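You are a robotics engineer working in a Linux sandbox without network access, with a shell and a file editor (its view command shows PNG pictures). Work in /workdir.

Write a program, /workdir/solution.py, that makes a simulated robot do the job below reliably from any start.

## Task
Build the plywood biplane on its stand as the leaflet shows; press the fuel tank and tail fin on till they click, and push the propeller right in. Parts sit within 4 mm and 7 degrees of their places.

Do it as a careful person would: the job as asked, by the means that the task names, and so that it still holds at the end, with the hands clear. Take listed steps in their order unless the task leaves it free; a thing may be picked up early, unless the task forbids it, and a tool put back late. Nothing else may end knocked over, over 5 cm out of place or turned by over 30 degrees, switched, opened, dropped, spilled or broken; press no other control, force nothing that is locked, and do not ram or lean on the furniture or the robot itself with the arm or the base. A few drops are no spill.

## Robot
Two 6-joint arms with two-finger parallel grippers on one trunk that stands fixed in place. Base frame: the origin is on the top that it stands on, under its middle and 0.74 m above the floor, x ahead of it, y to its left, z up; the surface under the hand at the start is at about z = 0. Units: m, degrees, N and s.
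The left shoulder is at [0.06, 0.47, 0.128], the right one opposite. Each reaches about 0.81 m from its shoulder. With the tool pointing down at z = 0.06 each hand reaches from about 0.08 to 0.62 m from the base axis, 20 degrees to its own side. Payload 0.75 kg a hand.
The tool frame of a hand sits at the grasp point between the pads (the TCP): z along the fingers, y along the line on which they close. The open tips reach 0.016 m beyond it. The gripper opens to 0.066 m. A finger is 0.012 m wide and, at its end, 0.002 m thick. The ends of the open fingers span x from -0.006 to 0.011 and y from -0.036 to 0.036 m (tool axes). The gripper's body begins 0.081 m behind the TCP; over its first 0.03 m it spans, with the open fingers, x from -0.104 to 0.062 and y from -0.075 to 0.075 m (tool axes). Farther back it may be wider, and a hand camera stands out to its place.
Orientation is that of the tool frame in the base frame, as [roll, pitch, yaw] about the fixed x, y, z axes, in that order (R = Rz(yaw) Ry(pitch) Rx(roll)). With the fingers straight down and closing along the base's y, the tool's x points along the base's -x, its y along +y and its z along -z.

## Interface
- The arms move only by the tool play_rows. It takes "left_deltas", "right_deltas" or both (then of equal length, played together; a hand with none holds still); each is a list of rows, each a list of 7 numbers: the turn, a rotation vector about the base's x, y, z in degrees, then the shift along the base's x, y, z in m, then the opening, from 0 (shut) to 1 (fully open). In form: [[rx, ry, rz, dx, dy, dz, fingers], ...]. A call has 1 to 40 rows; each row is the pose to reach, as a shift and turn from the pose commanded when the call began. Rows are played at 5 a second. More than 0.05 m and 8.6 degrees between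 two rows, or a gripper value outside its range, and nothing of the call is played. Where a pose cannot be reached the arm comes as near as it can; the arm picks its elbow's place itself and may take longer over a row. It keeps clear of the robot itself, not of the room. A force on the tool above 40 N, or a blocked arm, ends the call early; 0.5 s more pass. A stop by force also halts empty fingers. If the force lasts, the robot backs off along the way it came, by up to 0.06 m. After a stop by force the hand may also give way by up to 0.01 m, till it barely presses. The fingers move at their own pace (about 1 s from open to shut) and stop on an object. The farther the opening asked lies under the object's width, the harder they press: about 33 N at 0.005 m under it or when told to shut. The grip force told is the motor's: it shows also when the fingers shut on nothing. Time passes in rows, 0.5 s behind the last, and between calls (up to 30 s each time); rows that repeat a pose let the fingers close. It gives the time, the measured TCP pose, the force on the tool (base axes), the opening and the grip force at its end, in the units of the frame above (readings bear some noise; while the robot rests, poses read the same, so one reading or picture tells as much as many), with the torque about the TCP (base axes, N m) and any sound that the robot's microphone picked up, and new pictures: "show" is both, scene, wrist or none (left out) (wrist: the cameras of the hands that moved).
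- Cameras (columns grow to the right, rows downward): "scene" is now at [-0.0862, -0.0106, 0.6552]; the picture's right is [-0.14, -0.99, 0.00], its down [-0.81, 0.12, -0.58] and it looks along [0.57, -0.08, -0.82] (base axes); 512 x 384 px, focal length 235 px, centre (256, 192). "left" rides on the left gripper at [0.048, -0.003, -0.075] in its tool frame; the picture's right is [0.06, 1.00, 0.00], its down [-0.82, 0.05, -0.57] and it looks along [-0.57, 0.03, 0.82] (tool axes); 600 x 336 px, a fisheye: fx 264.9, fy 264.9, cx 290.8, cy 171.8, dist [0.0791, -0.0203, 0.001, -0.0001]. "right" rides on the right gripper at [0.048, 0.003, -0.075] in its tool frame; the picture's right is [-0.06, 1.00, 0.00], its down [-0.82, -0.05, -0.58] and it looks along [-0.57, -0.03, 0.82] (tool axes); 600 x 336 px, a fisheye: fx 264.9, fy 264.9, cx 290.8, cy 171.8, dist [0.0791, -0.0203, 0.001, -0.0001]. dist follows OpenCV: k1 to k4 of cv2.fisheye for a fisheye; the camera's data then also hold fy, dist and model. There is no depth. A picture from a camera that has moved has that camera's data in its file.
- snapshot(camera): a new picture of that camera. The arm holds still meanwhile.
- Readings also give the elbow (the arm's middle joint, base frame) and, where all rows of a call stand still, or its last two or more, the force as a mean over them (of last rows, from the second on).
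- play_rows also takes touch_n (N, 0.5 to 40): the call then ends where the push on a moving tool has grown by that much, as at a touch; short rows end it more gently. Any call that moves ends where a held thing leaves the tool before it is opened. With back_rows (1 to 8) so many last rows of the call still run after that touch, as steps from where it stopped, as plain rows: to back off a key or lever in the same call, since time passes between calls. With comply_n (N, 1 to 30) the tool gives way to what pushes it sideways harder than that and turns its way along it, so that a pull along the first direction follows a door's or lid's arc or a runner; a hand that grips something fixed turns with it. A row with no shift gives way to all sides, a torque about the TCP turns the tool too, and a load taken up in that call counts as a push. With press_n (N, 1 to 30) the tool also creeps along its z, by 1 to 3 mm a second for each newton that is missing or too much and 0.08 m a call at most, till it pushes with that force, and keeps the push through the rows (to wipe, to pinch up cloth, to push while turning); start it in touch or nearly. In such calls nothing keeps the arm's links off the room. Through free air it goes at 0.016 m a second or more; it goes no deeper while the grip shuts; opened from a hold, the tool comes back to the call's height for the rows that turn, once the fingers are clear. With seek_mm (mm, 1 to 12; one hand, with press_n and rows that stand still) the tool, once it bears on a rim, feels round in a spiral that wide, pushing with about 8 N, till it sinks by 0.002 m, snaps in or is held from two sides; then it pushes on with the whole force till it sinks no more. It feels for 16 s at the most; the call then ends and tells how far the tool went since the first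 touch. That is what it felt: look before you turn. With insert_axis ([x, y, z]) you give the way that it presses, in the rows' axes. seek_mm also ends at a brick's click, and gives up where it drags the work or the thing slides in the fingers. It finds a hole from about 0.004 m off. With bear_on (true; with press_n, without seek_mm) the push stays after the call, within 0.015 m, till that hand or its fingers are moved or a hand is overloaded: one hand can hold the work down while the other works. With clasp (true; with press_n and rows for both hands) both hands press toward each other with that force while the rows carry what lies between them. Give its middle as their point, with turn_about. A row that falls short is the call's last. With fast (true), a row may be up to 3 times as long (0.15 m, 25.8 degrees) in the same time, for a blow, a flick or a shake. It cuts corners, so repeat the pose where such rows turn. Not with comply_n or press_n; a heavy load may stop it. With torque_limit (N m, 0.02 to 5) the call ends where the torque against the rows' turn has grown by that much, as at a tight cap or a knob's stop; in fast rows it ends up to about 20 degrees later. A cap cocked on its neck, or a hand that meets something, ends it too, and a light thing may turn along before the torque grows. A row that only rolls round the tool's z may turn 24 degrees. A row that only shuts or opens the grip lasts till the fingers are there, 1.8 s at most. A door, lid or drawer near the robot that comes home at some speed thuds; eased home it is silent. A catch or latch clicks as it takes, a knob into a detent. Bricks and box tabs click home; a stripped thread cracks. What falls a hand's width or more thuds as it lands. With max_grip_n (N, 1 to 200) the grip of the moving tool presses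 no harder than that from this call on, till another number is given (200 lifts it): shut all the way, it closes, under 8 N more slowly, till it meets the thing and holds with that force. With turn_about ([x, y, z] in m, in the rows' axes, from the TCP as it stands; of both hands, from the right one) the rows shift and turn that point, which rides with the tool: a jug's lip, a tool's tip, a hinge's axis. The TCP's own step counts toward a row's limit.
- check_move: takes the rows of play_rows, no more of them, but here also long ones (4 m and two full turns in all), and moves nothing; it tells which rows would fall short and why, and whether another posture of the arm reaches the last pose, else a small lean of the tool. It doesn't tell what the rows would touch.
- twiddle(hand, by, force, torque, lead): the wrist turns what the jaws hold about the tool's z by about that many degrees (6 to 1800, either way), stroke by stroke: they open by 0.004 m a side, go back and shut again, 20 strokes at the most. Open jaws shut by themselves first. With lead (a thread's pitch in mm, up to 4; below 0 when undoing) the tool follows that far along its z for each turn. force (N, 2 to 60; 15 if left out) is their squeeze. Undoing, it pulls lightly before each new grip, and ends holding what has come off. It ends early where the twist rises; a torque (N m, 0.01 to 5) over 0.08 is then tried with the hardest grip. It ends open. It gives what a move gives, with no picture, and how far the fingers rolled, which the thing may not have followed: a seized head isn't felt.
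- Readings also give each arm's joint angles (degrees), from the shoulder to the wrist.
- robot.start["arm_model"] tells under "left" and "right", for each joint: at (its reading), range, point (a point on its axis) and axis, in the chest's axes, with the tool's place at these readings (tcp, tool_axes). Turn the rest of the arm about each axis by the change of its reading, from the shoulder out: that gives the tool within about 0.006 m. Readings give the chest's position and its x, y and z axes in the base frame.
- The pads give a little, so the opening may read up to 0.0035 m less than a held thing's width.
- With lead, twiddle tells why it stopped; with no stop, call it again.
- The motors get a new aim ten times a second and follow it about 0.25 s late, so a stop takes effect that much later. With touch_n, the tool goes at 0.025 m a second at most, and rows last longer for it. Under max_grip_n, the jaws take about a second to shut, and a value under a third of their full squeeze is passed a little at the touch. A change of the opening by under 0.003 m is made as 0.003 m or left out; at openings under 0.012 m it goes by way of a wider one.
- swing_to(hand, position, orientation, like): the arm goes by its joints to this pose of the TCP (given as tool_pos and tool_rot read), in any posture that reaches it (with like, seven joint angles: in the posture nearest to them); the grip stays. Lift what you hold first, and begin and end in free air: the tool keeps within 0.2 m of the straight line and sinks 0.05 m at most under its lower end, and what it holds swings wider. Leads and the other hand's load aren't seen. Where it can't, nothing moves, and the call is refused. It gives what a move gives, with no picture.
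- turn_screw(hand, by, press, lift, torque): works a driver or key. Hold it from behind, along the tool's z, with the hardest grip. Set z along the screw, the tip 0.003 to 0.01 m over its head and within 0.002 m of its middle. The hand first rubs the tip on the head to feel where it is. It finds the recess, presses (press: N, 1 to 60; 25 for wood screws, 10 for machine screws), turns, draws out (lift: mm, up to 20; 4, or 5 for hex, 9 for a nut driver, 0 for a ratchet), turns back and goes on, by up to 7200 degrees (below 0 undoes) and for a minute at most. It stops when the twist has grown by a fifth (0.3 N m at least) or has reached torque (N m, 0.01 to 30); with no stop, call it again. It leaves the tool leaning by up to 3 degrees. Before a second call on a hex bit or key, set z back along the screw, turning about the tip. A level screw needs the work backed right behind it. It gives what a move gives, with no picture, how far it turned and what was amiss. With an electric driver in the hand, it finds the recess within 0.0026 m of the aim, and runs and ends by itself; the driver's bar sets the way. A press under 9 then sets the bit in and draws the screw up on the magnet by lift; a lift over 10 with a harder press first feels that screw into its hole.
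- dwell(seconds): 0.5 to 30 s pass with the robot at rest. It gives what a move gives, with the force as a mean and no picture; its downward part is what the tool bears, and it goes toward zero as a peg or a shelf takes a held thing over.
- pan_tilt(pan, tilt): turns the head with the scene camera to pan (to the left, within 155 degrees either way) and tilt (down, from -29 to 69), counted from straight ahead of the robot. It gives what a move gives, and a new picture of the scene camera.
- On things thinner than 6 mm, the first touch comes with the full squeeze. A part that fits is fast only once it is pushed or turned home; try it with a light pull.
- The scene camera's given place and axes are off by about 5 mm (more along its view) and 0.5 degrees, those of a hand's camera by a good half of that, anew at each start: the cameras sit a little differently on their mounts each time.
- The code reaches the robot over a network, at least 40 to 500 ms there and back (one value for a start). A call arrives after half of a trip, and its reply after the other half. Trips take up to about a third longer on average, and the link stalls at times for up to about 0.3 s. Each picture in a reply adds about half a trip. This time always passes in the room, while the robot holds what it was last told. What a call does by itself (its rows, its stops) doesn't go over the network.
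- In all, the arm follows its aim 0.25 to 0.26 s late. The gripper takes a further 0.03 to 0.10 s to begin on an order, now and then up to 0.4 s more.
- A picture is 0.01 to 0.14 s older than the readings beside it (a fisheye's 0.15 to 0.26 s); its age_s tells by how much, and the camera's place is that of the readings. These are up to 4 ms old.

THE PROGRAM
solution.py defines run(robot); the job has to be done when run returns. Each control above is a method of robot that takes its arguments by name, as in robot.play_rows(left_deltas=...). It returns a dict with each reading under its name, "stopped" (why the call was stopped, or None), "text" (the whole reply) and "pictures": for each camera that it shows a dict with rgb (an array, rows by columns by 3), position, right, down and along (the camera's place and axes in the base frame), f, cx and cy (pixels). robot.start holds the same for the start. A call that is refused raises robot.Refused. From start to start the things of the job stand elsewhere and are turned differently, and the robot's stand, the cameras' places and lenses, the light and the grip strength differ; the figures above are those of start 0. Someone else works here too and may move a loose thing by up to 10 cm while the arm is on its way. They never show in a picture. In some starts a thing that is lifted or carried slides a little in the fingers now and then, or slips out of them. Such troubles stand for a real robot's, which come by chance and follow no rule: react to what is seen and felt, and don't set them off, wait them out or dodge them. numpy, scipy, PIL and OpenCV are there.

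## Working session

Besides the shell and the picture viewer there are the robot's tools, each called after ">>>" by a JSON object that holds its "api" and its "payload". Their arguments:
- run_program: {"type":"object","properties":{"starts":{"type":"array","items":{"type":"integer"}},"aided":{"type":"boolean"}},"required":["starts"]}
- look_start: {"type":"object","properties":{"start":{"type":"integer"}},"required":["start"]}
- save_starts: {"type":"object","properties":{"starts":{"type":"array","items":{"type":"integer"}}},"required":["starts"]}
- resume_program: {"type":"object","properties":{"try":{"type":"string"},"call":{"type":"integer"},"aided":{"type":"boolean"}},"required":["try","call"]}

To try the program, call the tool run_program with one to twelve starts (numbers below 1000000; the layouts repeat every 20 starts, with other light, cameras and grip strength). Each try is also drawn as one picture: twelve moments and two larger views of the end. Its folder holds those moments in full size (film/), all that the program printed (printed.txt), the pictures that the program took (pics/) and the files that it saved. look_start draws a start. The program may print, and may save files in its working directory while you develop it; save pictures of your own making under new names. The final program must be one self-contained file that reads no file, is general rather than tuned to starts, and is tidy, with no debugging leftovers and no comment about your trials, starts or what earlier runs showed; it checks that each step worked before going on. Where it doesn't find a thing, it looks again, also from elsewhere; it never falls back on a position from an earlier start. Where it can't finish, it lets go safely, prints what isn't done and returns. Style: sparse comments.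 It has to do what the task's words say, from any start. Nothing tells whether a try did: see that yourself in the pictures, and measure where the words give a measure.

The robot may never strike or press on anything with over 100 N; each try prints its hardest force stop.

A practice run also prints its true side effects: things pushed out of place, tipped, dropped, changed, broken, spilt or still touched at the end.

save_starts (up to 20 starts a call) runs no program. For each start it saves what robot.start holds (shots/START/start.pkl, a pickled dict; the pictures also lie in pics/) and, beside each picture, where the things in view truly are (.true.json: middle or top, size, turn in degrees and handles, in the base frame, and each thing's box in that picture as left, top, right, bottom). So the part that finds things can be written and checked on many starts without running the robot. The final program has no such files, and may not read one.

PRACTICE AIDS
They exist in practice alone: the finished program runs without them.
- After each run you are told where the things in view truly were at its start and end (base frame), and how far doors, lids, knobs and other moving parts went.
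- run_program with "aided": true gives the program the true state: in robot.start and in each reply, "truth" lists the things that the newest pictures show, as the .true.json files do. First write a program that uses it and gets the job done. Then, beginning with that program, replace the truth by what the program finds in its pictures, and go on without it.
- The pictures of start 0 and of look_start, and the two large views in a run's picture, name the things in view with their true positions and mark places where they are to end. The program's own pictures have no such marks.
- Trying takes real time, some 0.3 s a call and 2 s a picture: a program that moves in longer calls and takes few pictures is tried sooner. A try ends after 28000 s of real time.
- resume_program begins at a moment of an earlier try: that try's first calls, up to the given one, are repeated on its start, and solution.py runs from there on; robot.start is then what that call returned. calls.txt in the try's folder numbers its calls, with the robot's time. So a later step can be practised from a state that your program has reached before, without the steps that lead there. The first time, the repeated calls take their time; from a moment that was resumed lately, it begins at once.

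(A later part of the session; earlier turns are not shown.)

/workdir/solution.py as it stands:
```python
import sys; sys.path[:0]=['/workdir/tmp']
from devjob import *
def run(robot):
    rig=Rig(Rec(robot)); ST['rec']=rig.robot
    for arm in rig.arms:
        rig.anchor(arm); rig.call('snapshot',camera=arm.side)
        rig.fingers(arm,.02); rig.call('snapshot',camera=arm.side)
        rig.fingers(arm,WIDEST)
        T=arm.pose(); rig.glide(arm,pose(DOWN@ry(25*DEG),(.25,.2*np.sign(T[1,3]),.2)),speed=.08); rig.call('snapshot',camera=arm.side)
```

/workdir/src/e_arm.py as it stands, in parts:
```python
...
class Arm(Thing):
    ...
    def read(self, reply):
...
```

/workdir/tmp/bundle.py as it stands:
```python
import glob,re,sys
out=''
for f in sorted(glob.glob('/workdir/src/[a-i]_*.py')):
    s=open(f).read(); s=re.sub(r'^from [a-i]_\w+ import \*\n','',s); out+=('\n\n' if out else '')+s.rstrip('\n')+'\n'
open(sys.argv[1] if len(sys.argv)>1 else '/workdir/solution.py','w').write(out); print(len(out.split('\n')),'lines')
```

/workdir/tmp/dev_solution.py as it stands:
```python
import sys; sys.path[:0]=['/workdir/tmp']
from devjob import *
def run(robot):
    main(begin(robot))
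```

```bash
cd /workdir; cat src/e_arm.py src/f_rig.py
```

```text
from d_world import *
# ---------------------------------------------------------------- arms

OFFSET = np.array([.8, .5, .5, 1.2, 1., 4.]) * DEG
YIELD = np.array([.001, .06, .08, .4, .4, .001]) * DEG
PLAY = np.array([.08, .07, .1, .2, .2, .3]) * DEG


class Arm(Thing):
    """An arm, with what its joints are off by: always, under their load, and just now."""

    def __init__(self, world, side, reply):
        self.side, self.error, self.q, self.held, self.grip, self.looks = side, np.zeros(18), None, None, None, 0
        super().__init__(world, side, None, np.diag(np.r_[OFFSET, YIELD, PLAY] ** 2))
        self.read(reply)
        self.camera = Camera(world, 'camera', inv(self.tool) @ Camera.stated(reply['pictures'][side]), spread(3.2, .35), self)

    def read(self, reply):
        self.tool = pose(Rotation.from_euler('xyz', reply[self.side + '_tool_rot'], degrees=True).as_matrix(), reply[self.side + '_tool_pos'])
        self.width, self.joints = reply[self.side + '_width'], list(reply[self.side + '_joint angles'])
        q, P = ik(self.side, self.tool), self.world.cov
        if self.q is not None:
            keep, k = np.exp(-abs(q - self.q) / (4 * DEG) - norm(q - self.q) / (30 * DEG)), np.arange(12, 18) + self.at.start
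            self.error[12:] *= keep
            P[k] *= keep[:, None]
            P[:, k] *= keep
            P[k, k] += (1 - keep ** 2) * PLAY ** 2
        self.q, self.load = q, gravity_torques(self.side, q)
        self.correct(0)

    def correct(self, x):
        self.error += x
        self.bias = self.error[:6] + self.error[6:12] * self.load + self.error[12:]
        self.T, self.points, self.axes = chain(self.side, self.q + self.bias)

    def jacobian(self):
        J, joints = np.zeros((6, len(self.world.cov))), np.c_[np.cross(self.points, self.axes), self.axes].T
        J[:, self.at] = np.c_[joints, joints * self.load, joints]
        return J

    def bodies(self):
        return hand(self.T, self.width)

    def empty(self):
        return self.held is None or self.width < self.grip.width - 4.5 * MM

    def marks(self, camera):
        return self.bodies()[:2] if camera is self.camera and self.looks < 3 and self.width > .06 else []


def hand(T, width):
    return [(FINGERS[0], shifted(T, T[:3, 1] * width / 2)), (FINGERS[1], shifted(T, -T[:3, 1] * width / 2)), (PALM, T)]
from e_arm import *
# ---------------------------------------------------------------- moving

WIDEST, FRONT = .066, .65
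SAG = np.array([0, -.1, -.15, -.5, -.39, 0]) * DEG
STOPS = np.array([[-174, -103, 3, -174, -125, -174], [174, 69.5, 177, 174, 125.5, 174]]) * DEG
FRICTION = np.array([.3, .6, .5, .25, .25, .35]) * DEG
STIFFNESS = np.array([43, 170, 170, 40, 30, 11])
SIGNS = np.array(np.meshgrid(1, *[[1, -1]] * 5)).reshape(6, -1).T
PARKED = {side: np.array([yaw, -8, 97, 0, 91, yaw]) * DEG for side, yaw in (('left', -28), ('right', 28))}
POLE = Shape(Hull([(x - .4 * z * .3, y, z) for x, y in disc(52, 8, 0) for z in (0, 600)], 'grey'), step=30 * MM)
FOOT = Shape(Prism('z', 0, 22, [disc(108, 8, 0)], 'dark', 'dark', True), Prism('z', 0, 190, [disc(72, 8, 0)], 'dark', 'dark', True), step=30 * MM)
FEET = [(FOOT, pose(p=s * [1, 1, 0])) for s in SHOULDER.values()]
# The robot refuses to take a hand into this zone round either foot.
GUARD = Shape(Prism('z', 0, 108, [disc(116, 16, 0)], 'dark', 'dark', True), step=30 * MM)
FIXTURES, GUARDS = FEET + [(POLE, pose())], [(GUARD, T) for _, T in FEET]


def limbs(side, q):
    """Centres of balls, 45 mm in radius, along the arm."""
    T, points, _ = chain(side, q)
    u, upper = np.linspace(0, 1, 7)[:, None], rz(q[0]) @ ry(q[1]) @ (UPPER_ARM * Z)
    return np.vstack([points[1] + upper * u[3:], points[2] + (points[3] - points[2]) * u, points[3] + T[:3, 2] * .05])


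def reachable(q, slack=0.):
    return bool((q > LOWEST - slack).all() and (q < HIGHEST + slack).all())


class Rig:
    def __init__(self, robot):
        self.robot, self.world, self.wall, self.clicks, self.boldness = robot, World(), .565, 0, 0
        self.arms = [Arm(self.world, side, robot.start) for side in ('left', 'right')]
        self.stated = Camera.stated(robot.start['pictures']['scene'])
        self.head = Camera(self.world, 'head', self.stated, spread(5, .5))
        for arm in self.arms:
            arm.command, arm.adrift, arm.opening, arm.trim = arm.tool, True, WIDEST, np.array([0, -.24, -.06, 0, 0, 0]) * DEG

    def other(self, arm):
        return self.arms[arm is self.arms[0]]

    def call(self, control, **arguments):
        reply = getattr(self.robot, control)(**arguments)
        for arm in self.arms:
            if arm.side + '_tool_pos' in reply:
                arm.read(reply)
        self.clicks += any(sound in reply['text'].partition('heard')[2] for sound in ('snap', 'click'))
        return reply

    def snapshot(self, arm):
        return Picture(self.call('snapshot', camera=arm.side)['pictures'][arm.side], arm.camera)

    def look(self, arm, *focus):
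        picture = self.snapshot(arm)
        self.world.observe(picture, focus)
        arm.looks += arm.seen
        return picture

    def calibrate(self, arm):
        """Finds how a camera sits on its hand: what changes in the picture as the fingers shut gives their outline."""
        self.anchor(arm)
        before = self.snapshot(arm).image
        self.fingers(arm, .02)
        picture, centre = self.snapshot(arm), apply(arm.pose(), PAD)
        change = np.log((picture.image + 10) / (before + 10))
        moved = np.clip(norm(change - np.median(change, (0, 1)), axis=2) / .12 - .5, 0, 1)
        moved = cv2.erode(cv2.medianBlur(moved, 5), np.ones((3, 3)))[..., None]
        picture.image = np.float32(moved * COLOURS['dark'][0] + (1 - moved) * arm.camera.mat)
        G = self.world.relation(arm, arm.camera, centre)
        fit = Fit(picture, arm.bodies()[:2], [], centre, G @ self.world.cov @ G.T + spread(.03, .02))
        if fit.support > .55:
            self.world.constrain(G, fit.motion, np.linalg.inv(fit.information / 15 + np.linalg.inv(spread(30, 10))))
        self.fingers(arm, WIDEST)
        self.look(arm)

    def look_round(self, pan, tilt):
        data = self.call('pan_tilt', pan=pan, tilt=tilt)['pictures']['scene']
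        self.head.T, self.stated = Camera.stated(data) @ inv(self.stated) @ self.head.T, Camera.stated(data)
        self.head.loosen(spread(1.5, .2))
        picture = Picture(data, self.head)
        self.world.observe(picture)
        return picture

    def aim(self, arm, q, lead=0):
        """The pose to command so that the arm truly comes to rest at the joint angles q."""
        load = gravity_torques(arm.side, q)
        return fk(arm.side, np.clip(q - arm.error[:6] - arm.error[6:12] * load - arm.error[12:] + SAG * load + arm.trim + lead, *STOPS))

    def anchor(self, arm):
        """The arm's command; if that isn't known exactly, it gets one where it stands."""
        if arm.adrift:
            T = self.aim(arm, arm.q + arm.bias)
            with contextlib.suppress(self.robot.Refused):
                reply = self.call('swing_to', hand=arm.side, position=T[:3, 3].tolist(), like=arm.joints,
                                  orientation=Rotation.from_matrix(T[:3, :3]).as_euler('xyz', degrees=True).tolist())
                arm.command, arm.adrift = arm.tool if reply['stopped'] else T, bool(reply['stopped'])
        return arm.command

    def play(self, arm, poses):
        rows = []
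        for A, B in zip([self.anchor(arm), *poses], poses):
            d = between(A, B)
            n = int(max(norm(d[:3]) / .048, norm(d[3:]) / (8.3 * DEG))) + 1
            rows += [nudged(A, d * (k + 1) / n) for k in range(n)]
        for k in range(0, len(rows), 40):
            steps = np.array([between(arm.command, T) for T in rows[k:k + 40]])
            deltas = np.c_[steps[:, 3:] / DEG, steps[:, :3], [arm.opening / WIDEST] * len(steps)].tolist()
            reply = self.call('play_rows', **{arm.side + '_deltas': deltas}, show='none')
            arm.command = rows[k + len(steps) - 1]
            if reply['stopped'] or any('out of reach' in key for key in reply):
                arm.command, arm.adrift = arm.tool, True
                raise Trouble('a move ended early: %s' % (reply['stopped'] or 'out of reach'))

    def fingers(self, arm, opening):
        arm.opening = min(opening, WIDEST)
        for _ in range(3 * (abs(arm.width - arm.opening) > 1.5 * MM)):
            width = arm.width
            self.play(arm, [self.anchor(arm)] * 3)
            if abs(arm.width - arm.opening) < 1.5 * MM or abs(arm.width - width) < .3 * MM:
                break

    def follow(self, arm, poses, point=PAD, pushes=None, tail=6):
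        """Leads the tool through true poses, with a point of it pushing with the given forces.

        Moving joints are led by their friction, and the others are shaken by as much so that they don't stick.
        """
        last, rows, n = arm.q + arm.bias, [], len(poses) + tail
        for k in range(n):
            i = min(k, len(poses) - 1)
            q = ik(arm.side, poses[i])
            T, points, axes = chain(arm.side, q)
            J = np.cross(axes, apply(T, point) - points)
            if k == 0:
                signs = SIGNS[norm((SIGNS * FRICTION) @ J, axis=1).argmin()]
            moving, last = np.clip((q - last) / (.5 * FRICTION), -1, 1), q
            shake = 1.2 * signs * (-1) ** (k // 2) * min(1, (n - 1 - k) / max(tail / 2, 1))
            strain = 0 if pushes is None else J @ pushes[i] / STIFFNESS
            rows.append(self.aim(arm, q, strain + FRICTION * (.7 * moving + (1 - abs(moving)) * shake)))
        self.play(arm, rows)

    def glide(self, arm, T, speed=.025, tail=2):
        start, d = arm.pose(), between(arm.pose(), T)
        n = int(max(norm(d[:3]), norm(d[3:]) * .1) / speed * 5) + 1
        self.follow(arm, [nudged(start, d * (k + 1) / n) for k in range(n)], tail=tail)

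    def settle(self, arm, T, tolerance, point=PAD, tries=3):
        """Comes to rest with a point of the tool within the tolerance, if it can."""
        for _ in range(tries):
            self.glide(arm, T, tail=10)
            arm.trim = np.clip(arm.trim + .2 * (ik(arm.side, T) - arm.q - arm.bias), -.6 * DEG, .6 * DEG)
            if norm(apply(arm.pose(), point) - apply(T, point)) < tolerance:
                break

    def room(self, arm, q, obstacles, limit, width=None, load=None, partner=None):
        """The least gap, up to the limit, between an arm with its load and all else."""
        T, balls, width = fk(arm.side, q), limbs(arm.side, q), arm.width if width is None else width
        own = hand(T, width) + ([(load[0], T @ load[1])] if load else [])
        corners = np.vstack([apply(B, s.corners) for s, B in own])
        far = np.maximum(corners.max(0), balls.max(0) + .045)
        limit = min(limit, corners[:, 2].min(), balls[:, 2].min() - .045, 4 * (self.wall - far[1]), FRONT - far[0])
        if partner is not None:
            its = limbs(self.other(arm).side, partner)
            limit = min(limit, norm(balls[:, None] - its, axis=2).min() - .09, norm(corners[:, None] - its, axis=2).min() - .045)
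        for shape, B in obstacles:
            if shape.hi[2] > .1 or shape is PALM:
                limit = min(limit, shape.nearest(apply(inv(B), balls), limit + .045) - .045)
        if min(norm(corners - B[:3, 3] - .05 * Z, axis=1).min() for _, B in GUARDS) < .2:
            limit = gap(hand(self.aim(arm, q), width), GUARDS, limit - self.boldness) + self.boldness
        return gap(own, obstacles + FIXTURES, limit)

    def route(self, arm, goal):
        """Joint angles from here to the goal that keep clear of everything."""
        other = self.other(arm)
        obstacles, load = self.world.bodies(arm, arm.held), arm.held and (arm.held.shape, arm.held.T)
        start = arm.q + arm.bias

        def room(q, limit):
            return self.room(arm, q, obstacles, limit, load=load, partner=other.q)

        def steps(a, b):
            d = between(fk(arm.side, a), fk(arm.side, b))
            n = int(max(norm(d[:3]) / .02, abs(b - a).max() / (4 * DEG))) + 1
            return [a + (b - a) * (k + 1) / n for k in range(n)]

        ends = [(fk(arm.side, q), room(q, .02)) for q in (start, goal)]

        def free(path, margin):
            for k in np.random.default_rng(0).permutation(len(path)):
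                T = fk(arm.side, path[k])
                need = min(margin, *(g - 2 * MM + 6 * margin * max(norm(between(E, T) * [1, 1, 1, .1, .1, .1]) - .025, 0) for E, g in ends))
                if room(path[k], need + MM) < need:
                    return False
            return True

        def away(q, up, back):
            moved = ik(arm.side, shifted(fk(arm.side, q) @ pose(p=-back * Z), up * Z))
            return moved if reachable(moved) and abs(moved - q).max() < 50 * DEG else q - np.array([0, 2.2, -.7, 0, 0, 0]) * (up + back)

        rng = np.random.default_rng(1)
        steps_off = [(0, 0), (.03, 0), (0, .04), (.07, 0), (.04, .06), (.12, 0), (.08, .1), (.19, 0)]
        plans = [[away(start, *a), away(goal, *b)] for a, b in sorted(((a, b) for a in steps_off for b in steps_off), key=np.sum)]
        plans += [[away(start, *a), PARKED[arm.side], away(goal, *a)] for a in steps_off]
        for _ in range(80):
            via = np.clip((start + goal) / 2 + rng.normal(size=6) * [.3, .3, .4, .3, .4, .7] - [0, .3, 0, 0, 0, 0], LOWEST, HIGHEST)
            plans.append([away(start, *rng.uniform(0, .08, 2)), via, away(goal, *rng.uniform(0, .08, 2))])
        for margin in (.025, .012, .004):
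            for vias in plans:
                nodes = [start, *vias, goal]
                path = [q for a, b in zip(nodes, nodes[1:]) for q in steps(a, b)]
                if all(reachable(q, 8 * DEG) for q in vias) and free(path, margin):
                    return path
        raise Trouble('no free way for the %s arm' % arm.side)

    def travel(self, arm, T):
        path = self.route(arm, ik(arm.side, T))
        rows = path[:3] + path[3:-4:2] + path[3:][-4:] + path[-1:] * 2
        self.play(arm, [self.aim(arm, q) for q in rows])

    def park(self, arm):
        if abs(arm.q + arm.bias - PARKED[arm.side]).max() > 6 * DEG:
            self.travel(arm, fk(arm.side, PARKED[arm.side]))
```

```bash
cd /workdir; export OMP_NUM_THREADS=1; pkill -f t29.py; cp tmp/dev_solution.py solution.py; cat tmp/devjob.py; (timeout 560 python3 tmp/fake.py 3 > /tmp/f3.out 2>&1; tail -5 /tmp/f3.out; tail -5 /tmp/f3/log.txt)
```

```text
import sys,os,traceback,time,pickle; sys.path[:0]=['/workdir/src','/workdir/tmp']
from dev import *
import i_job
from i_job import *
from rec import *
LOG=open('log.txt','w',buffering=1); os.makedirs('ov',exist_ok=True)
ST={'n0':0,'rec':None,'cpu':0}
def say(*a):
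    r=ST['rec']; print('%d'%(ST['n0']+r.n),'%.0f'%getattr(r,'last',r.start).get('t',0),*a,file=LOG)
def wrap(cls,name,after=None,before=None):
    f=getattr(cls,name)
    def g(*a,**k):
        if before: before(*a,**k)
        r=f(*a,**k)
        if after: after(r,*a,**k)
        return r
    setattr(cls,name,g)
def overlay(pic,rig,focus):
    t=time.process_time(); n=ST['n0']+ST['rec'].n
    im=draw(pic,rig.world,1.5,things=[t for t in rig.world.things if t.fit is not None or t in focus])
    cv2.putText(im,str(n),(200,20),0,.6,(0,255,255),2); cv2.imwrite('ov/%d.jpg'%n,im); ST['cpu']+=time.process_time()-t
    say('  look',' '.join('%s%s:%.2f/%d'%('*'*(t in focus),t.name[:5],t.fit.support,t.fit.count) for t in rig.world.things if t.fit is not None and (t.fit.count or t in focus)))
wrap(Rig,'look',lambda r,rig,arm,*focus:overlay(r,rig,focus))
wrap(Rig,'look_round',lambda r,rig,*a:overlay(r,rig,()))
def called(r,rig,control,**k):
    e=extra(r) if control!='snapshot' else ''
    if r.get('stopped') or 'heard' in e or 'reach' in e or 'click' in e: say('  !!',control,e[:300])
wrap(Rig,'call',called)
wrap(Finder,'identify',lambda r,s,t,*a,**k:say(' identify',t.name,r,(t.centre()*1e3).round(0),t.pose()[2,:3].round(2)))
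wrap(Planner,'plan',lambda r,s,*a:say(' plan',s.thing.name,'%.1f'%r[0],'bold'*(s.rig.boldness>0),[(a.side,round(g.width*1e3),(apply(g.T,PAD)*1e3).round().tolist(),g.T[:3,2].round(1).tolist()) for a,g,_ in r[1] or []]))
wrap(Job,'take',lambda r,s,arm,t,g:say(' took',t.name,'w %.1f'%(arm.width*1e3),(between(g.T,inv(t.T))*[1e3,1e3,1e3,57,57,57]).round(1)))
def fl(r,s,*a):
    M=inv(s.job.goal(s.thing)@tilted(s.part,s.corner,s.stage[3]))@s.thing.pose()
    say('   stage',s.stage.round(1),'read',s.read.round(1),'seen',r.round(1),'rot',(rotvec(M[:3,:3])/DEG).round(1),'S',(s.job.stand.pose()[:2,3]*1e3).round(1))
wrap(Fitting,'look',fl,lambda s,*a:setattr(s,'read',s.place()))
def err(job,t): 
    M=inv(job.stand.pose()@t.place)@t.pose(); return np.r_[(apply(M,t.shape.mid)-t.shape.mid)*1e3,rotvec(M[:3,:3])/DEG].round(1)
def save(job,tag):
    rob=job.rig.robot; job.rig.robot=None; n=ST['n0']+ST['rec'].n
    pickle.dump((n,job),open('state_%s.pkl'%tag,'wb')); job.rig.robot=rob; say('saved',tag,'call',ST['rec'].n)
def begin(robot,state=None):
    ST['rec']=robot=Rec(robot)
    if state is None: return Job(robot)
    ST['n0'],job=pickle.load(open('/workdir/runs/'+state,'rb')); job.rig.robot=robot
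    for t in job.world.things: t.shape=SHAPES.get(t.name)
    job.rig.__dict__.setdefault('clicks',0); job.rig.__dict__.setdefault('boldness',0); job.__dict__.setdefault('tried',[])
    for t in job.parts: t.__dict__.setdefault('clicks',0); t.__dict__.setdefault('stuck',False)
    _,job.lower_wing,job.fuselage,*job.struts,job.upper_wing,job.tank,_,job.fin,job.propeller=job.parts; job.attempt=0
    job.propeller.place=PARTS['propeller'].place.copy(); job.rig.wall=max(job.rig.wall,.565)
    for a in job.rig.arms:
        a.adrift=True; a.command=a.tool; a.joints=list(robot.start[a.side+'_joint angles'])
    for t in job.done:
        if t.parent is not job.bearer(t): t.attach(job.bearer(t))
    return job
def auto(robot,*states):
    def far(s):
        job=pickle.load(open('/workdir/runs/'+s,'rb'))[1]; return sum(norm(a.tool[:3,3]-robot.start[a.side+'_tool_pos']) for a in job.rig.arms)
    return begin(robot,min(states,key=far))
def resumed(robot,run,k,n,step=None):
    """State k of a run, replayed up to its call n; then the real robot takes over."""
    R=Replay(run); job=begin(R,'%s/state_%s.pkl'%(run,k)); R.n=ST['n0']; R.C=R.C[:n+1]; F={}
    wrap(Fitting,'__init__',lambda r,s,*a:F.update(f=s))
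    cmd={}
    wrap(Rig,'play',lambda r,rig,arm,*a,**k:cmd.update({arm:arm.command}))
    try: (step or (lambda j:j.fit(j.parts[k])))(job)
    except End: pass
    ST['n0']=n; ST['rec']=job.rig.robot=Rec(robot); return job,F.get('f')
def side_view(rig,b,point,azs,dists=(.16,.19,.22),elevs=(10,20,30)):
    obst=rig.world.bodies(b); C=[]
    for az,roll,up,elev,dist in itertools.product(azs,(0,180),(-15,0,15),elevs,dists):
        d=rz(az*DEG)@ry(elev*DEG)@X; d2=rz(az*DEG)@ry((elev+up)*DEG)@X; right=unit(np.cross(d2,Z)); R=np.c_[right,np.cross(d2,right),d2]@rz(roll*DEG)
        Tt=pose(R,point-d*dist)@inv(b.camera.T); q=ik(b.side,Tt)
        if reachable(q) and rig.room(b,q,obst,.03,partner=rig.other(b).q)>.014: C.append((.2*abs(q[3])+.2*abs(q[5])+abs(up)*.01+elev*.03+dist*20,(az,elev,dist),Tt))
    c=min(C,key=lambda c:c[0]); rig.travel(b,c[2]); return c[1]
def tru(job,names=('lower wing','fuselage','wing strut','upper wing')):
    T=ST['rec'].truth or []
    return ' '.join('%s z%s t%d'%(t['name'][:3],[round(z*1e3) for z in t['foot_top_z']],t['tilt']) for n in names for t in T if t['name']==n)
def errs(job,P): return ' '.join('%s%s'%(p.name[:2],err(job,p)[[0,2,4,5]]) for p in P)
def named(cls,name):
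    wrap(cls,name,before=lambda s,*a,**k:say(' >',name,*[getattr(x,'name',x) for x in a]))
for n in('recover','put_down','press','search','look_over','move_aside','drag','centre_tail','reseat'): named(Job,n)
wrap(Fitting,'withdraw',lambda r,s:say(' > withdraw',s.thing.name,'' if r else 'STUCK'))
wrap(Job,'audit',lambda r,s,t:say(' audit' if t in s.done else ' > AUDIT FAILED',t.name,err(s,t)))
wrap(Finder,'inspect',lambda r,s,t,*a,**k:t is s.stand and len(s.done)==10 and say('  offsets',' '.join('%s%s'%(p.name[:2],(s.offset(p)*1e3).round(1)) for p in s.done[4:])))
wrap(Job,'misfit',lambda r,s,t:ST.update(mis=r))
wrap(Finder,'inspect',lambda r,s,t,*a,**k:t.name in PARTS and t.parent is s.bearer(t) and say('   misfit',t.name,(np.array(s.misfit(t))*[1e3,1e3,57,57]).round(1)))
_T=Trouble.__init__
def _ti(s,*a): Exception.__init__(s,*a); ST['rec'] and say(' TROUBLE',*a)
Trouble.__init__=_ti
wrap(Job,'fit',lambda r,s,t:(say('DONE',t.name,err(s,t),'clicks',s.rig.clicks),save(s,len(s.done))))
def stop(r,s,t):
    if ST['last']<10 and len(s.done)>=ST['last']: raise End
wrap(Job,'fit',stop); ST['last']=10
def main(job,first=0,last=10):
    i_job.print=lambda *a:isinstance(a[0],Trouble) or say(' TROUBLE other',traceback.format_exc()[-700:])
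    try:
        if not job.done and not ST['n0']: job.persist(lambda _:job.survey(),job.parts[0],3); ST['S0']=job.stand.pose(); save(job,0)
        ST["last"]=last; job.build()
    except End: pass
    except Exception: say(traceback.format_exc()); print(traceback.format_exc()[-200:])
    job.wind_up()
    say('END',len(job.done),' '.join('%s%s'%(p.name[:2],err(job,p)[:3]) for p in job.done))
    say('cpu',time.process_time(),ST['cpu']); print('done',len(job.done))
done 10
492 0  audit fuselage [ 0.1  0.   0.   0.   0.1 -0. ]
492 0  audit lower wing [ 0.   0.  -0.  -0.   0.1  0. ]
492 0  audit undercarriage [ 0.   0.1 -0.   0.   0.   0. ]
493 979 END 10 un[ 0.   0.1 -0. ] lo[ 0.  0. -0.] fu[0.1 0.  0. ] st[ 0. -0.  0.] st[-0.   0.   0.1] up[ 0.1 -0.   0. ] ta[ 0.1 -0.   0. ] ta[0.1 0.  0.1] fi[0.1 0.1 0. ] pr[ 0.1 -0.   0. ]
493 979 cpu 64.450289371 4.931418842000002
```

```bash
cd /workdir; export OMP_NUM_THREADS=1; timeout 500 python3 tmp/t29.py 1 6 7
```

```text
tank [0. 0. 1.]  1:1 1:2 1:1 1:1 tight[44,1] NONE[28,1] 1:4 t10
tank [ 0.  0. -1.]  1:4 1:3 1:3 1:3 1:4 1:5 1:5 t4
tank [-1.  0.  0.]  2:6 1:7 2:6 1:4 2:7 tight[42,13] 1:7 t15
tank [ 1. -0. -0.]  2:5 2:7 1:5 2:5 1:6 2:8 2:7 t18
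tank [ 0. -1. -0.]  2:5 1:6 1:6 1:4 1:5 1:4 1:6 t7
tank [0. 1. 0.]  1:3 2:5 1:5 1:6 1:3 1:4 1:3 t7
```

```bash
cd /workdir; python3 tmp/bundle.py; cp solution.py tmp/bundle_033.py; python3 -c "import ast;ast.parse(open('solution.py').read())"; head -30 solution.py; grep -n "open(\|pickle\|^import\|^from" solution.py
```

```text
2201 lines
"""Builds the plywood biplane on its stand.

The edges of known shapes are fitted to the pictures; one filter holds the poses of all things and the
errors of the arms. Grips, hand-overs and paths are planned on that model.
"""
import contextlib
import functools
import itertools

import cv2
import numpy as np
from scipy.spatial import ConvexHull
from scipy.spatial.transform import Rotation

MM, DEG = 1e-3, np.pi / 180
X, Y, Z = np.eye(3)
norm = np.linalg.norm


class Trouble(Exception):
    pass


# ---------------------------------------------------------------- poses and arm kinematics

def rx(a):
    c, s = np.cos(a), np.sin(a)
    return np.array([[1, 0, 0], [0, c, -s], [0, s, c]])


6:import contextlib
7:import functools
8:import itertools
10:import cv2
11:import numpy as np
12:from scipy.spatial import ConvexHull
13:from scipy.spatial.transform import Rotation
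```

>>> {"api": "run_program", "payload": {"starts": [80,81,83,86,88,90,91,93,94,96,97,99]}}

```text
start 80: the program ran to its end; ended at 1320 s after 581 calls; force stops 0; side effects: none; picture: runs/033_start80/film.png
truly, at the start (base frame, m): biplane stand middle [0.252, -0.013, 0.041], turned 118.0 degrees; undercarriage middle [0.281, -0.161, 0.036], turned 176.0 degrees; lower wing middle [0.276, 0.263, 0.028], turned -91.0 degrees; fuselage middle [0.289, -0.547, 0.035], turned -94.0 degrees; wing strut middle [0.246, -0.377, 0.036], turned -93.0 degrees; wing strut middle [0.244, -0.415, 0.036], turned -93.0 degrees; upper wing middle [0.349, 0.262, 0.028], turned -91.0 degrees; tailplane middle [0.206, 0.336, 0.028], turned -91.0 degrees; propeller middle [0.258, -0.452, 0.043], turned -3.0 degrees; fuel tank middle [0.135, 0.202, 0.007], turned 89.0 degrees; tail fin middle [0.203, 0.177, 0.038], turned -1.0 degrees; wing parts board middle [0.281, 0.263, 0.013], turned -91.0 degrees; biplane leaflet middle [0.534, -0.045, 0.133], turned -93.0 degrees; fuselage parts board middle [0.293, -0.363, 0.025], turned -93.0 degrees
truly, at the end (base frame, m): biplane stand middle [0.251, -0.017, 0.041], turned 117.0 degrees; undercarriage middle [0.274, -0.006, 0.043], turned 117.0 degrees; lower wing middle [0.274, -0.006, 0.063], turned -63.0 degrees; fuselage middle [0.248, -0.019, 0.101], turned 117.0 degrees; wing strut middle [0.238, 0.064, 0.092], turned -63.0 degrees; wing strut middle [0.31, -0.075, 0.092], turned -63.0 degrees; upper wing middle [0.274, -0.005, 0.121], turned -63.0 degrees; tailplane middle [0.188, -0.05, 0.095], turned 118.0 degrees; propeller middle [0.318, 0.017, 0.086], turned 119.0 degrees; fuel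 tank middle [0.274, -0.006, 0.131], turned -63.0 degrees; tail fin middle [0.186, -0.051, 0.12], turned 117.0 degrees; fuselage parts board middle [0.293, -0.362, 0.025], turned -94.0 degrees; wing parts board middle [0.281, 0.263, 0.013], turned -91.0 degrees; biplane leaflet middle [0.534, -0.045, 0.133], turned -93.0 degrees
the upper wing is not home
the upper wing is not home
The biplane is built.

start 81: the program ran to its end; ended at 1096 s after 494 calls; force stops 0; side effects: none; picture: runs/033_start81/film.png
truly, at the start (base frame, m): biplane stand middle [0.328, 0.07, 0.041], turned -101.0 degrees; undercarriage middle [0.294, -0.165, 0.04], turned -83.0 degrees; lower wing middle [0.33, 0.356, 0.028], turned -94.0 degrees; fuselage middle [0.167, -0.164, 0.035], turned -166.0 degrees; wing strut middle [0.307, -0.246, 0.036], turned -83.0 degrees; wing strut middle [0.312, -0.284, 0.036], turned -83.0 degrees; upper wing middle [0.403, 0.35, 0.028], turned -94.0 degrees; tailplane middle [0.265, 0.433, 0.028], turned -94.0 degrees; propeller middle [0.332, -0.318, 0.043], turned 7.0 degrees; fuel tank middle [0.194, 0.308, 0.007], turned 14.0 degrees; tail fin middle [0.17, 0.223, 0.006], turned -116.0 degrees; wing parts board middle [0.335, 0.355, 0.013], turned -94.0 degrees; fuselage parts board middle [0.35, -0.224, 0.025], turned -83.0 degrees; biplane leaflet middle [0.602, 0.047, 0.133], turned -93.0 degrees
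truly, at the end (base frame, m): biplane stand middle [0.324, 0.064, 0.041], turned -99.0 degrees; undercarriage middle [0.298, 0.068, 0.043], turned -99.0 degrees; lower wing middle [0.298, 0.067, 0.063], turned -98.0 degrees; fuselage middle [0.327, 0.064, 0.101], turned -98.0 degrees; wing strut middle [0.287, -0.01, 0.092], turned -98.0 degrees; wing strut middle [0.31, 0.145, 0.092], turned -98.0 degrees; upper wing middle [0.299, 0.068, 0.121], turned -98.0 degrees; tailplane middle [0.395, 0.054, 0.095], turned -97.0 degrees; propeller middle [0.249, 0.075, 0.086], turned -97.0 degrees; fuel tank middle [0.298, 0.068, 0.131], turned 81.0 degrees; tail fin middle [0.396, 0.054, 0.12], turned -98.0 degrees; wing parts board middle [0.335, 0.355, 0.013], turned -94.0 degrees; fuselage parts board middle [0.349, -0.225, 0.025], turned -82.0 degrees; biplane leaflet middle [0.602, 0.047, 0.133], turned -93.0 degrees
the strut is not where it should be
the lower wing is not where it should be
the fin is not where it should be
the fin is not where it should be
The biplane is built.

start 83: the program ran to its end; ended at 1242 s after 502 calls; force stops 0; side effects: none; picture: runs/033_start83/film.png
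truly, at the start (base frame, m): biplane stand middle [0.305, 0.044, 0.041], turned 93.0 degrees; undercarriage middle [0.153, -0.343, 0.036], turned 90.0 degrees; lower wing middle [0.27, 0.344, 0.028], turned -108.0 degrees; fuselage middle [0.14, -0.102, 0.035], turned 177.0 degrees; wing strut middle [0.24, -0.277, 0.036], turned -91.0 degrees; wing strut middle [0.24, -0.315, 0.036], turned -91.0 degrees; upper wing middle [0.339, 0.322, 0.028], turned -108.0 degrees; tailplane middle [0.224, 0.435, 0.028], turned -108.0 degrees; propeller middle [0.256, -0.351, 0.043], turned -1.0 degrees; fuel tank middle [0.157, 0.367, 0.007], turned 52.0 degrees; tail fin middle [0.21, 0.198, 0.006], turned 143.0 degrees; wing parts board middle [0.274, 0.343, 0.013], turned -108.0 degrees; biplane leaflet middle [0.546, 0.076, 0.133], turned -92.0 degrees; fuselage parts board middle [0.287, -0.261, 0.025], turned -91.0 degrees
truly, at the end (base frame, m): biplane stand middle [0.301, -0.017, 0.041], turned 101.0 degrees; undercarriage middle [0.326, -0.012, 0.043], turned -79.0 degrees; lower wing middle [0.326, -0.012, 0.063], turned -80.0 degrees; fuselage middle [0.298, -0.017, 0.101], turned 101.0 degrees; wing strut middle [0.313, 0.065, 0.092], turned 100.0 degrees; wing strut middle [0.34, -0.088, 0.092], turned -80.0 degrees; upper wing middle [0.326, -0.011, 0.121], turned -80.0 degrees; tailplane middle [0.231, -0.03, 0.095], turned 101.0 degrees; propeller middle [0.375, -0.002, 0.086], turned 101.0 degrees; fuel tank middle [0.326, -0.011, 0.131], turned -79.0 degrees; tail fin middle [0.23, -0.03, 0.12], turned 101.0 degrees; wing parts board middle [0.274, 0.343, 0.013], turned -108.0 degrees; fuselage parts board middle [0.286, -0.262, 0.025], turned -91.0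 degrees; biplane leaflet middle [0.546, 0.076, 0.133], turned -92.0 degrees
the strut is not where it should be
no free way for the right arm
The biplane is built.

start 86: the program ran to its end; ended at 1283 s after 616 calls; force stops 0; side effects: none; picture: runs/033_start86/film.png
truly, at the start (base frame, m): biplane stand middle [0.301, 0.059, 0.041], turned -69.0 degrees; undercarriage middle [0.055, -0.098, 0.036], turned 94.0 degrees; lower wing middle [0.332, 0.325, 0.028], turned -94.0 degrees; fuselage middle [0.372, -0.19, 0.051], turned -165.0 degrees; wing strut middle [0.286, -0.247, 0.036], turned -75.0 degrees; wing strut middle [0.296, -0.283, 0.036], turned -75.0 degrees; upper wing middle [0.405, 0.321, 0.028], turned -94.0 degrees; tailplane middle [0.266, 0.402, 0.028], turned -94.0 degrees; propeller middle [0.321, -0.314, 0.043], turned 15.0 degrees; fuel tank middle [0.189, 0.376, 0.007], turned 151.0 degrees; tail fin middle [0.196, 0.222, 0.009], turned -153.0 degrees; wing parts board middle [0.337, 0.325, 0.013], turned -94.0 degrees; fuselage parts board middle [0.326, -0.219, 0.025], turned -75.0 degrees; biplane leaflet middle [0.598, 0.066, 0.133], turned -95.0 degrees
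truly, at the end (base frame, m): biplane stand middle [0.301, 0.054, 0.041], turned -68.0 degrees; undercarriage middle [0.277, 0.044, 0.043], turned -68.0 degrees; lower wing middle [0.277, 0.044, 0.063], turned -68.0 degrees; fuselage middle [0.303, 0.054, 0.101], turned -69.0 degrees; wing strut middle [0.306, -0.029, 0.092], turned -68.0 degrees; wing strut middle [0.248, 0.116, 0.092], turned -68.0 degrees; upper wing middle [0.277, 0.044, 0.121], turned -68.0 degrees; tailplane middle [0.367, 0.079, 0.095], turned -69.0 degrees; propeller middle [0.23, 0.026, 0.086], turned -69.0 degrees; fuel tank middle [0.277, 0.044, 0.13], turned -69.0 degrees; tail fin middle [0.369, 0.08, 0.12], turned -68.0 degrees; wing parts board middle [0.337, 0.325, 0.013], turned -94.0 degrees; fuselage parts board middle [0.324, -0.22, 0.025], turned -74.0 degrees; biplane leaflet middle [0.598, 0.066, 0.133], turned -95.0 degrees
the upper wing is not home
the upper wing is not home
The biplane is built.

start 88: the program ran to its end; ended at 1029 s after 478 calls; force stops 0; side effects: none; picture: runs/033_start88/film.png
truly, at the start (base frame, m): biplane stand middle [0.333, -0.012, 0.041], turned -83.0 degrees; undercarriage middle [0.124, -0.224, 0.036], turned -71.0 degrees; lower wing middle [0.318, 0.302, 0.028], turned -94.0 degrees; fuselage middle [0.16, -0.117, 0.035], turned 93.0 degrees; wing strut middle [0.279, -0.296, 0.036], turned -87.0 degrees; wing strut middle [0.281, -0.334, 0.036], turned -87.0 degrees; upper wing middle [0.391, 0.297, 0.028], turned -94.0 degrees; tailplane middle [0.253, 0.38, 0.028], turned -94.0 degrees; propeller middle [0.299, -0.37, 0.043], turned 3.0 degrees; fuel tank middle [0.277, 0.158, 0.01], turned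 87.0 degrees; tail fin middle [0.158, 0.111, 0.006], turned 142.0 degrees; fuselage parts board middle [0.324, -0.278, 0.025], turned -87.0 degrees; wing parts board middle [0.323, 0.302, 0.013], turned -94.0 degrees; biplane leaflet middle [0.584, -0.013, 0.133], turned -80.0 degrees
truly, at the end (base frame, m): biplane stand middle [0.333, -0.014, 0.041], turned -83.0 degrees; lower wing middle [0.307, -0.017, 0.063], turned -83.0 degrees; fuselage middle [0.335, -0.014, 0.101], turned -82.0 degrees; wing strut middle [0.316, -0.095, 0.092], turned -83.0 degrees; wing strut middle [0.298, 0.06, 0.092], turned -83.0 degrees; upper wing middle [0.307, -0.017, 0.121], turned -83.0 degrees; tailplane middle [0.404, -0.005, 0.095], turned -83.0 degrees; propeller middle [0.258, -0.024, 0.086], turned -83.0 degrees; fuel tank middle [0.307, -0.017, 0.131], turned 98.0 degrees; tail fin middle [0.405, -0.004, 0.12], turned -83.0 degrees; fuselage parts board middle [0.323, -0.278, 0.025], turned -87.0 degrees; wing parts board middle [0.323, 0.302, 0.013], turned -94.0 degrees; biplane leaflet middle [0.584, -0.013, 0.133], turned -80.0 degrees
The biplane is built.

start 90: the program ran to its end; ended at 1055 s after 446 calls; force stops 0; side effects: none; picture: runs/033_start90/film.png
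truly, at the start (base frame, m): biplane stand middle [0.301, -0.08, 0.041], turned -122.0 degrees; undercarriage middle [0.302, -0.284, 0.04], turned -91.0 degrees; lower wing middle [0.327, 0.207, 0.028], turned -95.0 degrees; fuselage middle [0.358, -0.539, 0.035], turned -101.0 degrees; wing strut middle [0.302, -0.366, 0.036], turned -91.0 degrees; wing strut middle [0.301, -0.404, 0.036], turned -91.0 degrees; upper wing middle [0.399, 0.201, 0.028], turned -95.0 degrees; tailplane middle [0.262, 0.285, 0.028], turned -95.0 degrees; propeller middle [0.317, -0.441, 0.043], turned -1.0 degrees; fuel tank middle [0.161, 0.301, 0.007], turned 143.0 degrees; tail fin middle [0.177, 0.168, 0.006], turned 131.0 degrees; wing parts board middle [0.332, 0.207, 0.013], turned -95.0 degrees; biplane leaflet middle [0.576, -0.013, 0.133], turned -89.0 degrees; fuselage parts board middle [0.348, -0.351, 0.025], turned -91.0 degrees
truly, at the end (base frame, m): biplane stand middle [0.3, -0.081, 0.041], turned -121.0 degrees; undercarriage middle [0.278, -0.068, 0.043], turned 59.0 degrees; lower wing middle [0.278, -0.067, 0.063], turned -121.0 degrees; fuselage middle [0.302, -0.083, 0.101], turned -122.0 degrees; wing strut middle [0.238, -0.134, 0.092], turned 59.0 degrees; wing strut middle [0.319, -0.001, 0.092], turned -121.0 degrees; upper wing middle [0.278, -0.068, 0.121], turned -121.0 degrees; tailplane middle [0.361, -0.119, 0.095], turned -122.0 degrees; propeller middle [0.236, -0.041, 0.086], turned -122.0 degrees; fuel tank middle [0.278, -0.068, 0.131], turned -122.0 degrees; tail fin middle [0.362, -0.12, 0.12], turned -122.0 degrees; fuselage parts board middle [0.347, -0.351, 0.025], turned -91.0 degrees; wing parts board middle [0.332, 0.207, 0.013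], turned -95.0 degrees; biplane leaflet middle [0.576, -0.013, 0.133], turned -89.0 degrees
The biplane is built.

start 91: the program ran to its end; ended at 884 s after 427 calls; force stops 0; side effects: none; picture: runs/033_start91/film.png
truly, at the start (base frame, m): biplane stand middle [0.25, -0.059, 0.041], turned 41.0 degrees; undercarriage middle [0.237, -0.274, 0.04], turned -89.0 degrees; lower wing middle [0.278, 0.279, 0.028], turned -89.0 degrees; fuselage middle [0.122, -0.28, 0.035], turned -22.0 degrees; wing strut middle [0.241, -0.356, 0.036], turned -89.0 degrees; wing strut middle [0.241, -0.394, 0.036], turned -89.0 degrees; upper wing middle [0.351, 0.28, 0.028], turned -89.0 degrees; tailplane middle [0.206, 0.35, 0.028], turned -89.0 degrees; propeller middle [0.258, -0.43, 0.043], turned 1.0 degrees; fuel tank middle [0.11, 0.3, 0.007], turned -13.0 degrees; tail fin middle [0.133, 0.154, 0.006], turned -50.0 degrees; wing parts board middle [0.283, 0.279, 0.013], turned -89.0 degrees; biplane leaflet middle [0.52, -0.042, 0.133], turned -86.0 degrees; fuselage parts board middle [0.286, -0.339, 0.025], turned -89.0 degrees
truly, at the end (base frame, m): biplane stand middle [0.249, -0.06, 0.041], turned 41.0 degrees; undercarriage middle [0.266, -0.08, 0.043], turned 41.0 degrees; lower wing middle [0.266, -0.08, 0.063], turned 41.0 degrees; fuselage middle [0.248, -0.058, 0.101], turned 41.0 degrees; wing strut middle [0.325, -0.029, 0.092], turned 41.0 degrees; wing strut middle [0.207, -0.131, 0.092], turned -139.0 degrees; upper wing middle [0.266, -0.08, 0.121], turned 41.0 degrees; tailplane middle [0.203, -0.006, 0.095], turned 41.0 degrees; propeller middle [0.298, -0.118, 0.086], turned 39.0 degrees; fuel tank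 middle [0.266, -0.08, 0.131], turned -139.0 degrees; tail fin middle [0.202, -0.005, 0.12], turned 41.0 degrees; fuselage parts board middle [0.286, -0.34, 0.025], turned -89.0 degrees; wing parts board middle [0.283, 0.279, 0.013], turned -89.0 degrees; biplane leaflet middle [0.52, -0.042, 0.133], turned -86.0 degrees
The biplane is built.

start 93: the program ran to its end; ended at 1076 s after 489 calls; force stops 0; side effects: none; picture: runs/033_start93/film.png
truly, at the start (base frame, m): biplane stand middle [0.297, -0.028, 0.041], turned 56.0 degrees; undercarriage middle [0.091, -0.233, 0.036], turned -2.0 degrees; lower wing middle [0.275, 0.259, 0.028], turned -84.0 degrees; fuselage middle [0.295, -0.169, 0.035], turned 88.0 degrees; wing strut middle [0.258, -0.365, 0.036], turned -85.0 degrees; wing strut middle [0.262, -0.403, 0.036], turned -85.0 degrees; upper wing middle [0.347, 0.266, 0.028], turned -84.0 degrees; tailplane middle [0.197, 0.323, 0.028], turned -84.0 degrees; propeller middle [0.281, -0.438, 0.043], turned 5.0 degrees; fuel tank middle [0.131, 0.131, 0.007], turned -84.0 degrees; tail fin middle [0.276, 0.114, 0.006], turned 35.0 degrees; wing parts board middle [0.28, 0.259, 0.013], turned -84.0 degrees; biplane leaflet middle [0.562, -0.054, 0.133], turned -92.0 degrees; fuselage parts board middle [0.303, -0.345, 0.025], turned -85.0 degrees
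truly, at the end (base frame, m): biplane stand middle [0.295, -0.028, 0.041], turned 55.0 degrees; undercarriage middle [0.317, -0.043, 0.043], turned 55.0 degrees; lower wing middle [0.317, -0.043, 0.063], turned -125.0 degrees; fuselage middle [0.294, -0.026, 0.101], turned 54.0 degrees; wing strut middle [0.362, 0.021, 0.092], turned -125.0 degrees; wing strut middle [0.272, -0.106, 0.092], turned -125.0 degrees; upper wing middle [0.316, -0.043, 0.121], turned -125.0 degrees; tailplane middle [0.239, 0.015, 0.095], turned 54.0 degrees; propeller middle [0.357, -0.072, 0.086], turned 54.0 degrees; fuel tank middle [0.317, -0.043, 0.131], turned -127.0 degrees; tail fin middle [0.237, 0.016, 0.12], turned 54.0 degrees; fuselage parts board middle [0.302, -0.345, 0.025], turned -85.0 degrees; wing parts board middle [0.28, 0.267, 0.013], turned -84.0 degrees; biplane leaflet middle [0.562, -0.054, 0.133], turned -92.0 degrees
no way to pick the fin up
The biplane is built.

start 94: the program ran to its end; ended at 1375 s after 548 calls; force stops 0; side effects: none; picture: runs/033_start94/film.png
truly, at the start (base frame, m): biplane stand middle [0.344, 0.059, 0.041], turned 41.0 degrees; undercarriage middle [0.303, -0.154, 0.04], turned -91.0 degrees; lower wing middle [0.339, 0.333, 0.028], turned -82.0 degrees; fuselage middle [0.402, -0.206, 0.051], turned 179.0 degrees; wing strut middle [0.304, -0.236, 0.036], turned -91.0 degrees; wing strut middle [0.303, -0.274, 0.036], turned -91.0 degrees; upper wing middle [0.411, 0.343, 0.028], turned -82.0 degrees; tailplane middle [0.258, 0.394, 0.028], turned -82.0 degrees; propeller middle [0.319, -0.311, 0.043], turned -1.0 degrees; fuel tank middle [0.178, 0.278, 0.007], turned 64.0 degrees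; tail fin middle [0.175, 0.191, 0.006], turned 135.0 degrees; wing parts board middle [0.343, 0.333, 0.013], turned -82.0 degrees; fuselage parts board middle [0.35, -0.221, 0.025], turned -91.0 degrees; biplane leaflet middle [0.596, 0.09, 0.133], turned -83.0 degrees
truly, at the end (base frame, m): biplane stand middle [0.342, 0.056, 0.041], turned 40.0 degrees; undercarriage middle [0.359, 0.036, 0.043], turned -140.0 degrees; lower wing middle [0.359, 0.036, 0.063], turned -138.0 degrees; fuselage middle [0.34, 0.058, 0.101], turned 40.0 degrees; wing strut middle [0.417, 0.088, 0.092], turned 42.0 degrees; wing strut middle [0.3, -0.016, 0.092], turned -138.0 degrees; upper wing middle [0.359, 0.036, 0.121], turned -139.0 degrees; tailplane middle [0.296, 0.11, 0.095], turned 41.0 degrees; propeller middle [0.391, -0.002, 0.086], turned 40.0 degrees; fuel tank middle [0.359, 0.036, 0.131], turned 40.0 degrees; tail fin middle [0.295, 0.111, 0.12], turned 40.0 degrees; wing parts board middle [0.343, 0.333, 0.013], turned -82.0 degrees; fuselage parts board middle [0.348, -0.223, 0.025], turned -91.0 degrees; biplane leaflet middle [0.596, 0.09, 0.133], turned -83.0 degrees
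a move ended early: stopped in row 23 (left hand): the held thing left the tool; the commanded pose is now the measured one
the fuselage is not where it should be
a move ended early: out of reach
a move ended early: out of reach
the fin is not where it should be
The biplane is built.

start 96: the program ran to its end; ended at 1312 s after 503 calls; force stops 0; side effects: none; picture: runs/033_start96/film.png
truly, at the start (base frame, m): biplane stand middle [0.324, 0.061, 0.041], turned -117.0 degrees; undercarriage middle [0.277, -0.122, 0.04], turned -94.0 degrees; lower wing middle [0.297, 0.391, 0.028], turned -79.0 degrees; fuselage middle [0.373, -0.179, 0.051], turned 176.0 degrees; wing strut middle [0.273, -0.204, 0.036], turned -94.0 degrees; wing strut middle [0.271, -0.242, 0.036], turned -94.0 degrees; upper wing middle [0.369, 0.405, 0.028], turned -79.0 degrees; tailplane middle [0.214, 0.448, 0.028], turned -79.0 degrees; propeller middle [0.284, -0.279, 0.043], turned -4.0 degrees; fuel tank middle [0.232, 0.356, 0.023], turned 11.0 degrees; tail fin middle [0.283, 0.232, 0.006], turned -81.0 degrees; wing parts board middle [0.302, 0.392, 0.013], turned -79.0 degrees; fuselage parts board middle [0.32, -0.191, 0.025], turned -94.0 degrees; biplane leaflet middle [0.602, 0.09, 0.133], turned -88.0 degrees
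truly, at the end (base frame, m): biplane stand middle [0.32, 0.055, 0.041], turned -115.0 degrees; undercarriage middle [0.296, 0.066, 0.043], turned -115.0 degrees; lower wing middle [0.296, 0.066, 0.063], turned -114.0 degrees; fuselage middle [0.322, 0.053, 0.101], turned -116.0 degrees; wing strut middle [0.264, -0.005, 0.092], turned 66.0 degrees; wing strut middle [0.328, 0.137, 0.092], turned -115.0 degrees; upper wing middle [0.296, 0.066, 0.121], turned -115.0 degrees; tailplane middle [0.384, 0.023, 0.095], turned -116.0 degrees; propeller middle [0.252, 0.088, 0.086], turned -115.0 degrees; fuel tank middle [0.296, 0.066, 0.131], turned 64.0 degrees; tail fin middle [0.385, 0.023, 0.12], turned -116.0 degrees; wing parts board middle [0.302, 0.392, 0.013], turned -79.0 degrees; fuselage parts board middle [0.318, -0.189, 0.025], turned -94.0 degrees; biplane leaflet middle [0.602, 0.09, 0.133], turned -88.0 degrees
a move ended early: stopped in row 12 (left hand): the held thing left the tool; the commanded pose is now the measured one
The biplane is built.

start 97: the program ran to its end; ended at 1101 s after 462 calls; force stops 0; side effects: none; picture: runs/033_start97/film.png
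truly, at the start (base frame, m): biplane stand middle [0.285, 0.077, 0.041], turned 89.0 degrees; undercarriage middle [0.311, -0.128, 0.04], turned -88.0 degrees; lower wing middle [0.328, 0.439, 0.028], turned -90.0 degrees; fuselage middle [0.413, -0.175, 0.051], turned -178.0 degrees; wing strut middle [0.316, -0.21, 0.036], turned -88.0 degrees; wing strut middle [0.317, -0.248, 0.036], turned -88.0 degrees; upper wing middle [0.401, 0.438, 0.028], turned -90.0 degrees; tailplane middle [0.258, 0.512, 0.028], turned -90.0 degrees; propeller middle [0.335, -0.284, 0.043], turned 2.0 degrees; fuel tank middle [0.192, 0.434, 0.007], turned -108.0 degrees; tail fin middle [0.153, 0.268, 0.006], turned -55.0 degrees; fuselage parts board middle [0.361, -0.192, 0.025], turned -88.0 degrees; biplane leaflet middle [0.606, 0.045, 0.133], turned -89.0 degrees; wing parts board middle [0.333, 0.439, 0.013], turned -90.0 degrees
truly, at the end (base frame, m): biplane stand middle [0.284, 0.075, 0.041], turned 88.0 degrees; undercarriage middle [0.31, 0.074, 0.043], turned -92.0 degrees; lower wing middle [0.31, 0.075, 0.063], turned -93.0 degrees; fuselage middle [0.281, 0.076, 0.101], turned 87.0 degrees; wing strut middle [0.314, 0.152, 0.092], turned -93.0 degrees; wing strut middle [0.306, -0.003, 0.092], turned -93.0 degrees; upper wing middle [0.31, 0.074, 0.121], turned -93.0 degrees; tailplane middle [0.213, 0.08, 0.095], turned 87.0 degrees; propeller middle [0.359, 0.072, 0.086], turned 87.0 degrees; fuel tank middle [0.31, 0.074, 0.131], turned 87.0 degrees; tail fin middle [0.211, 0.08, 0.12], turned 87.0 degrees; wing parts board middle [0.333, 0.439, 0.013], turned -90.0 degrees; fuselage parts board middle [0.359, -0.193, 0.025], turned -88.0 degrees; biplane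 leaflet middle [0.606, 0.045, 0.133], turned -89.0 degrees
The biplane is built.

start 99: the program ran to its end; ended at 1259 s after 570 calls; force stops 0; side effects: none; picture: runs/033_start99/film.png
truly, at the start (base frame, m): biplane stand middle [0.278, -0.049, 0.041], turned 89.0 degrees; undercarriage middle [0.116, -0.16, 0.036], turned 63.0 degrees; lower wing middle [0.27, 0.259, 0.028], turned -58.0 degrees; fuselage middle [0.177, -0.342, 0.035], turned -178.0 degrees; wing strut middle [0.29, -0.36, 0.036], turned -88.0 degrees; wing strut middle [0.291, -0.398, 0.036], turned -88.0 degrees; upper wing middle [0.332, 0.298, 0.028], turned -58.0 degrees; tailplane middle [0.172, 0.282, 0.028], turned -58.0 degrees; propeller middle [0.308, -0.434, 0.043], turned 2.0 degrees; fuel tank middle [0.214, 0.152, 0.016], turned 87.0 degrees; tail fin middle [0.208, 0.118, 0.006], turned 121.0 degrees; wing parts board middle [0.274, 0.261, 0.013], turned -58.0 degrees; fuselage parts board middle [0.336, -0.343, 0.025], turned -88.0 degrees; biplane leaflet middle [0.616, -0.034, 0.133], turned -88.0 degrees
truly, at the end (base frame, m): biplane stand middle [0.287, -0.08, 0.041], turned 70.0 degrees; undercarriage middle [0.311, -0.089, 0.043], turned -110.0 degrees; lower wing middle [0.311, -0.09, 0.063], turned 70.0 degrees; fuselage middle [0.284, -0.08, 0.101], turned 70.0 degrees; wing strut middle [0.339, -0.016, 0.092], turned -111.0 degrees; wing strut middle [0.284, -0.163, 0.092], turned -111.0 degrees; upper wing middle [0.311, -0.089, 0.121], turned 69.0 degrees; tailplane middle [0.22, -0.056, 0.095], turned 70.0 degrees; propeller middle [0.358, -0.107, 0.086], turned 71.0 degrees; fuel tank middle [0.311, -0.089,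 0.131], turned 70.0 degrees; tail fin middle [0.219, -0.055, 0.12], turned 69.0 degrees; fuselage parts board middle [0.335, -0.343, 0.025], turned -89.0 degrees; wing parts board middle [0.274, 0.261, 0.013], turned -58.0 degrees; biplane leaflet middle [0.616, -0.034, 0.133], turned -88.0 degrees
The biplane is built.
```

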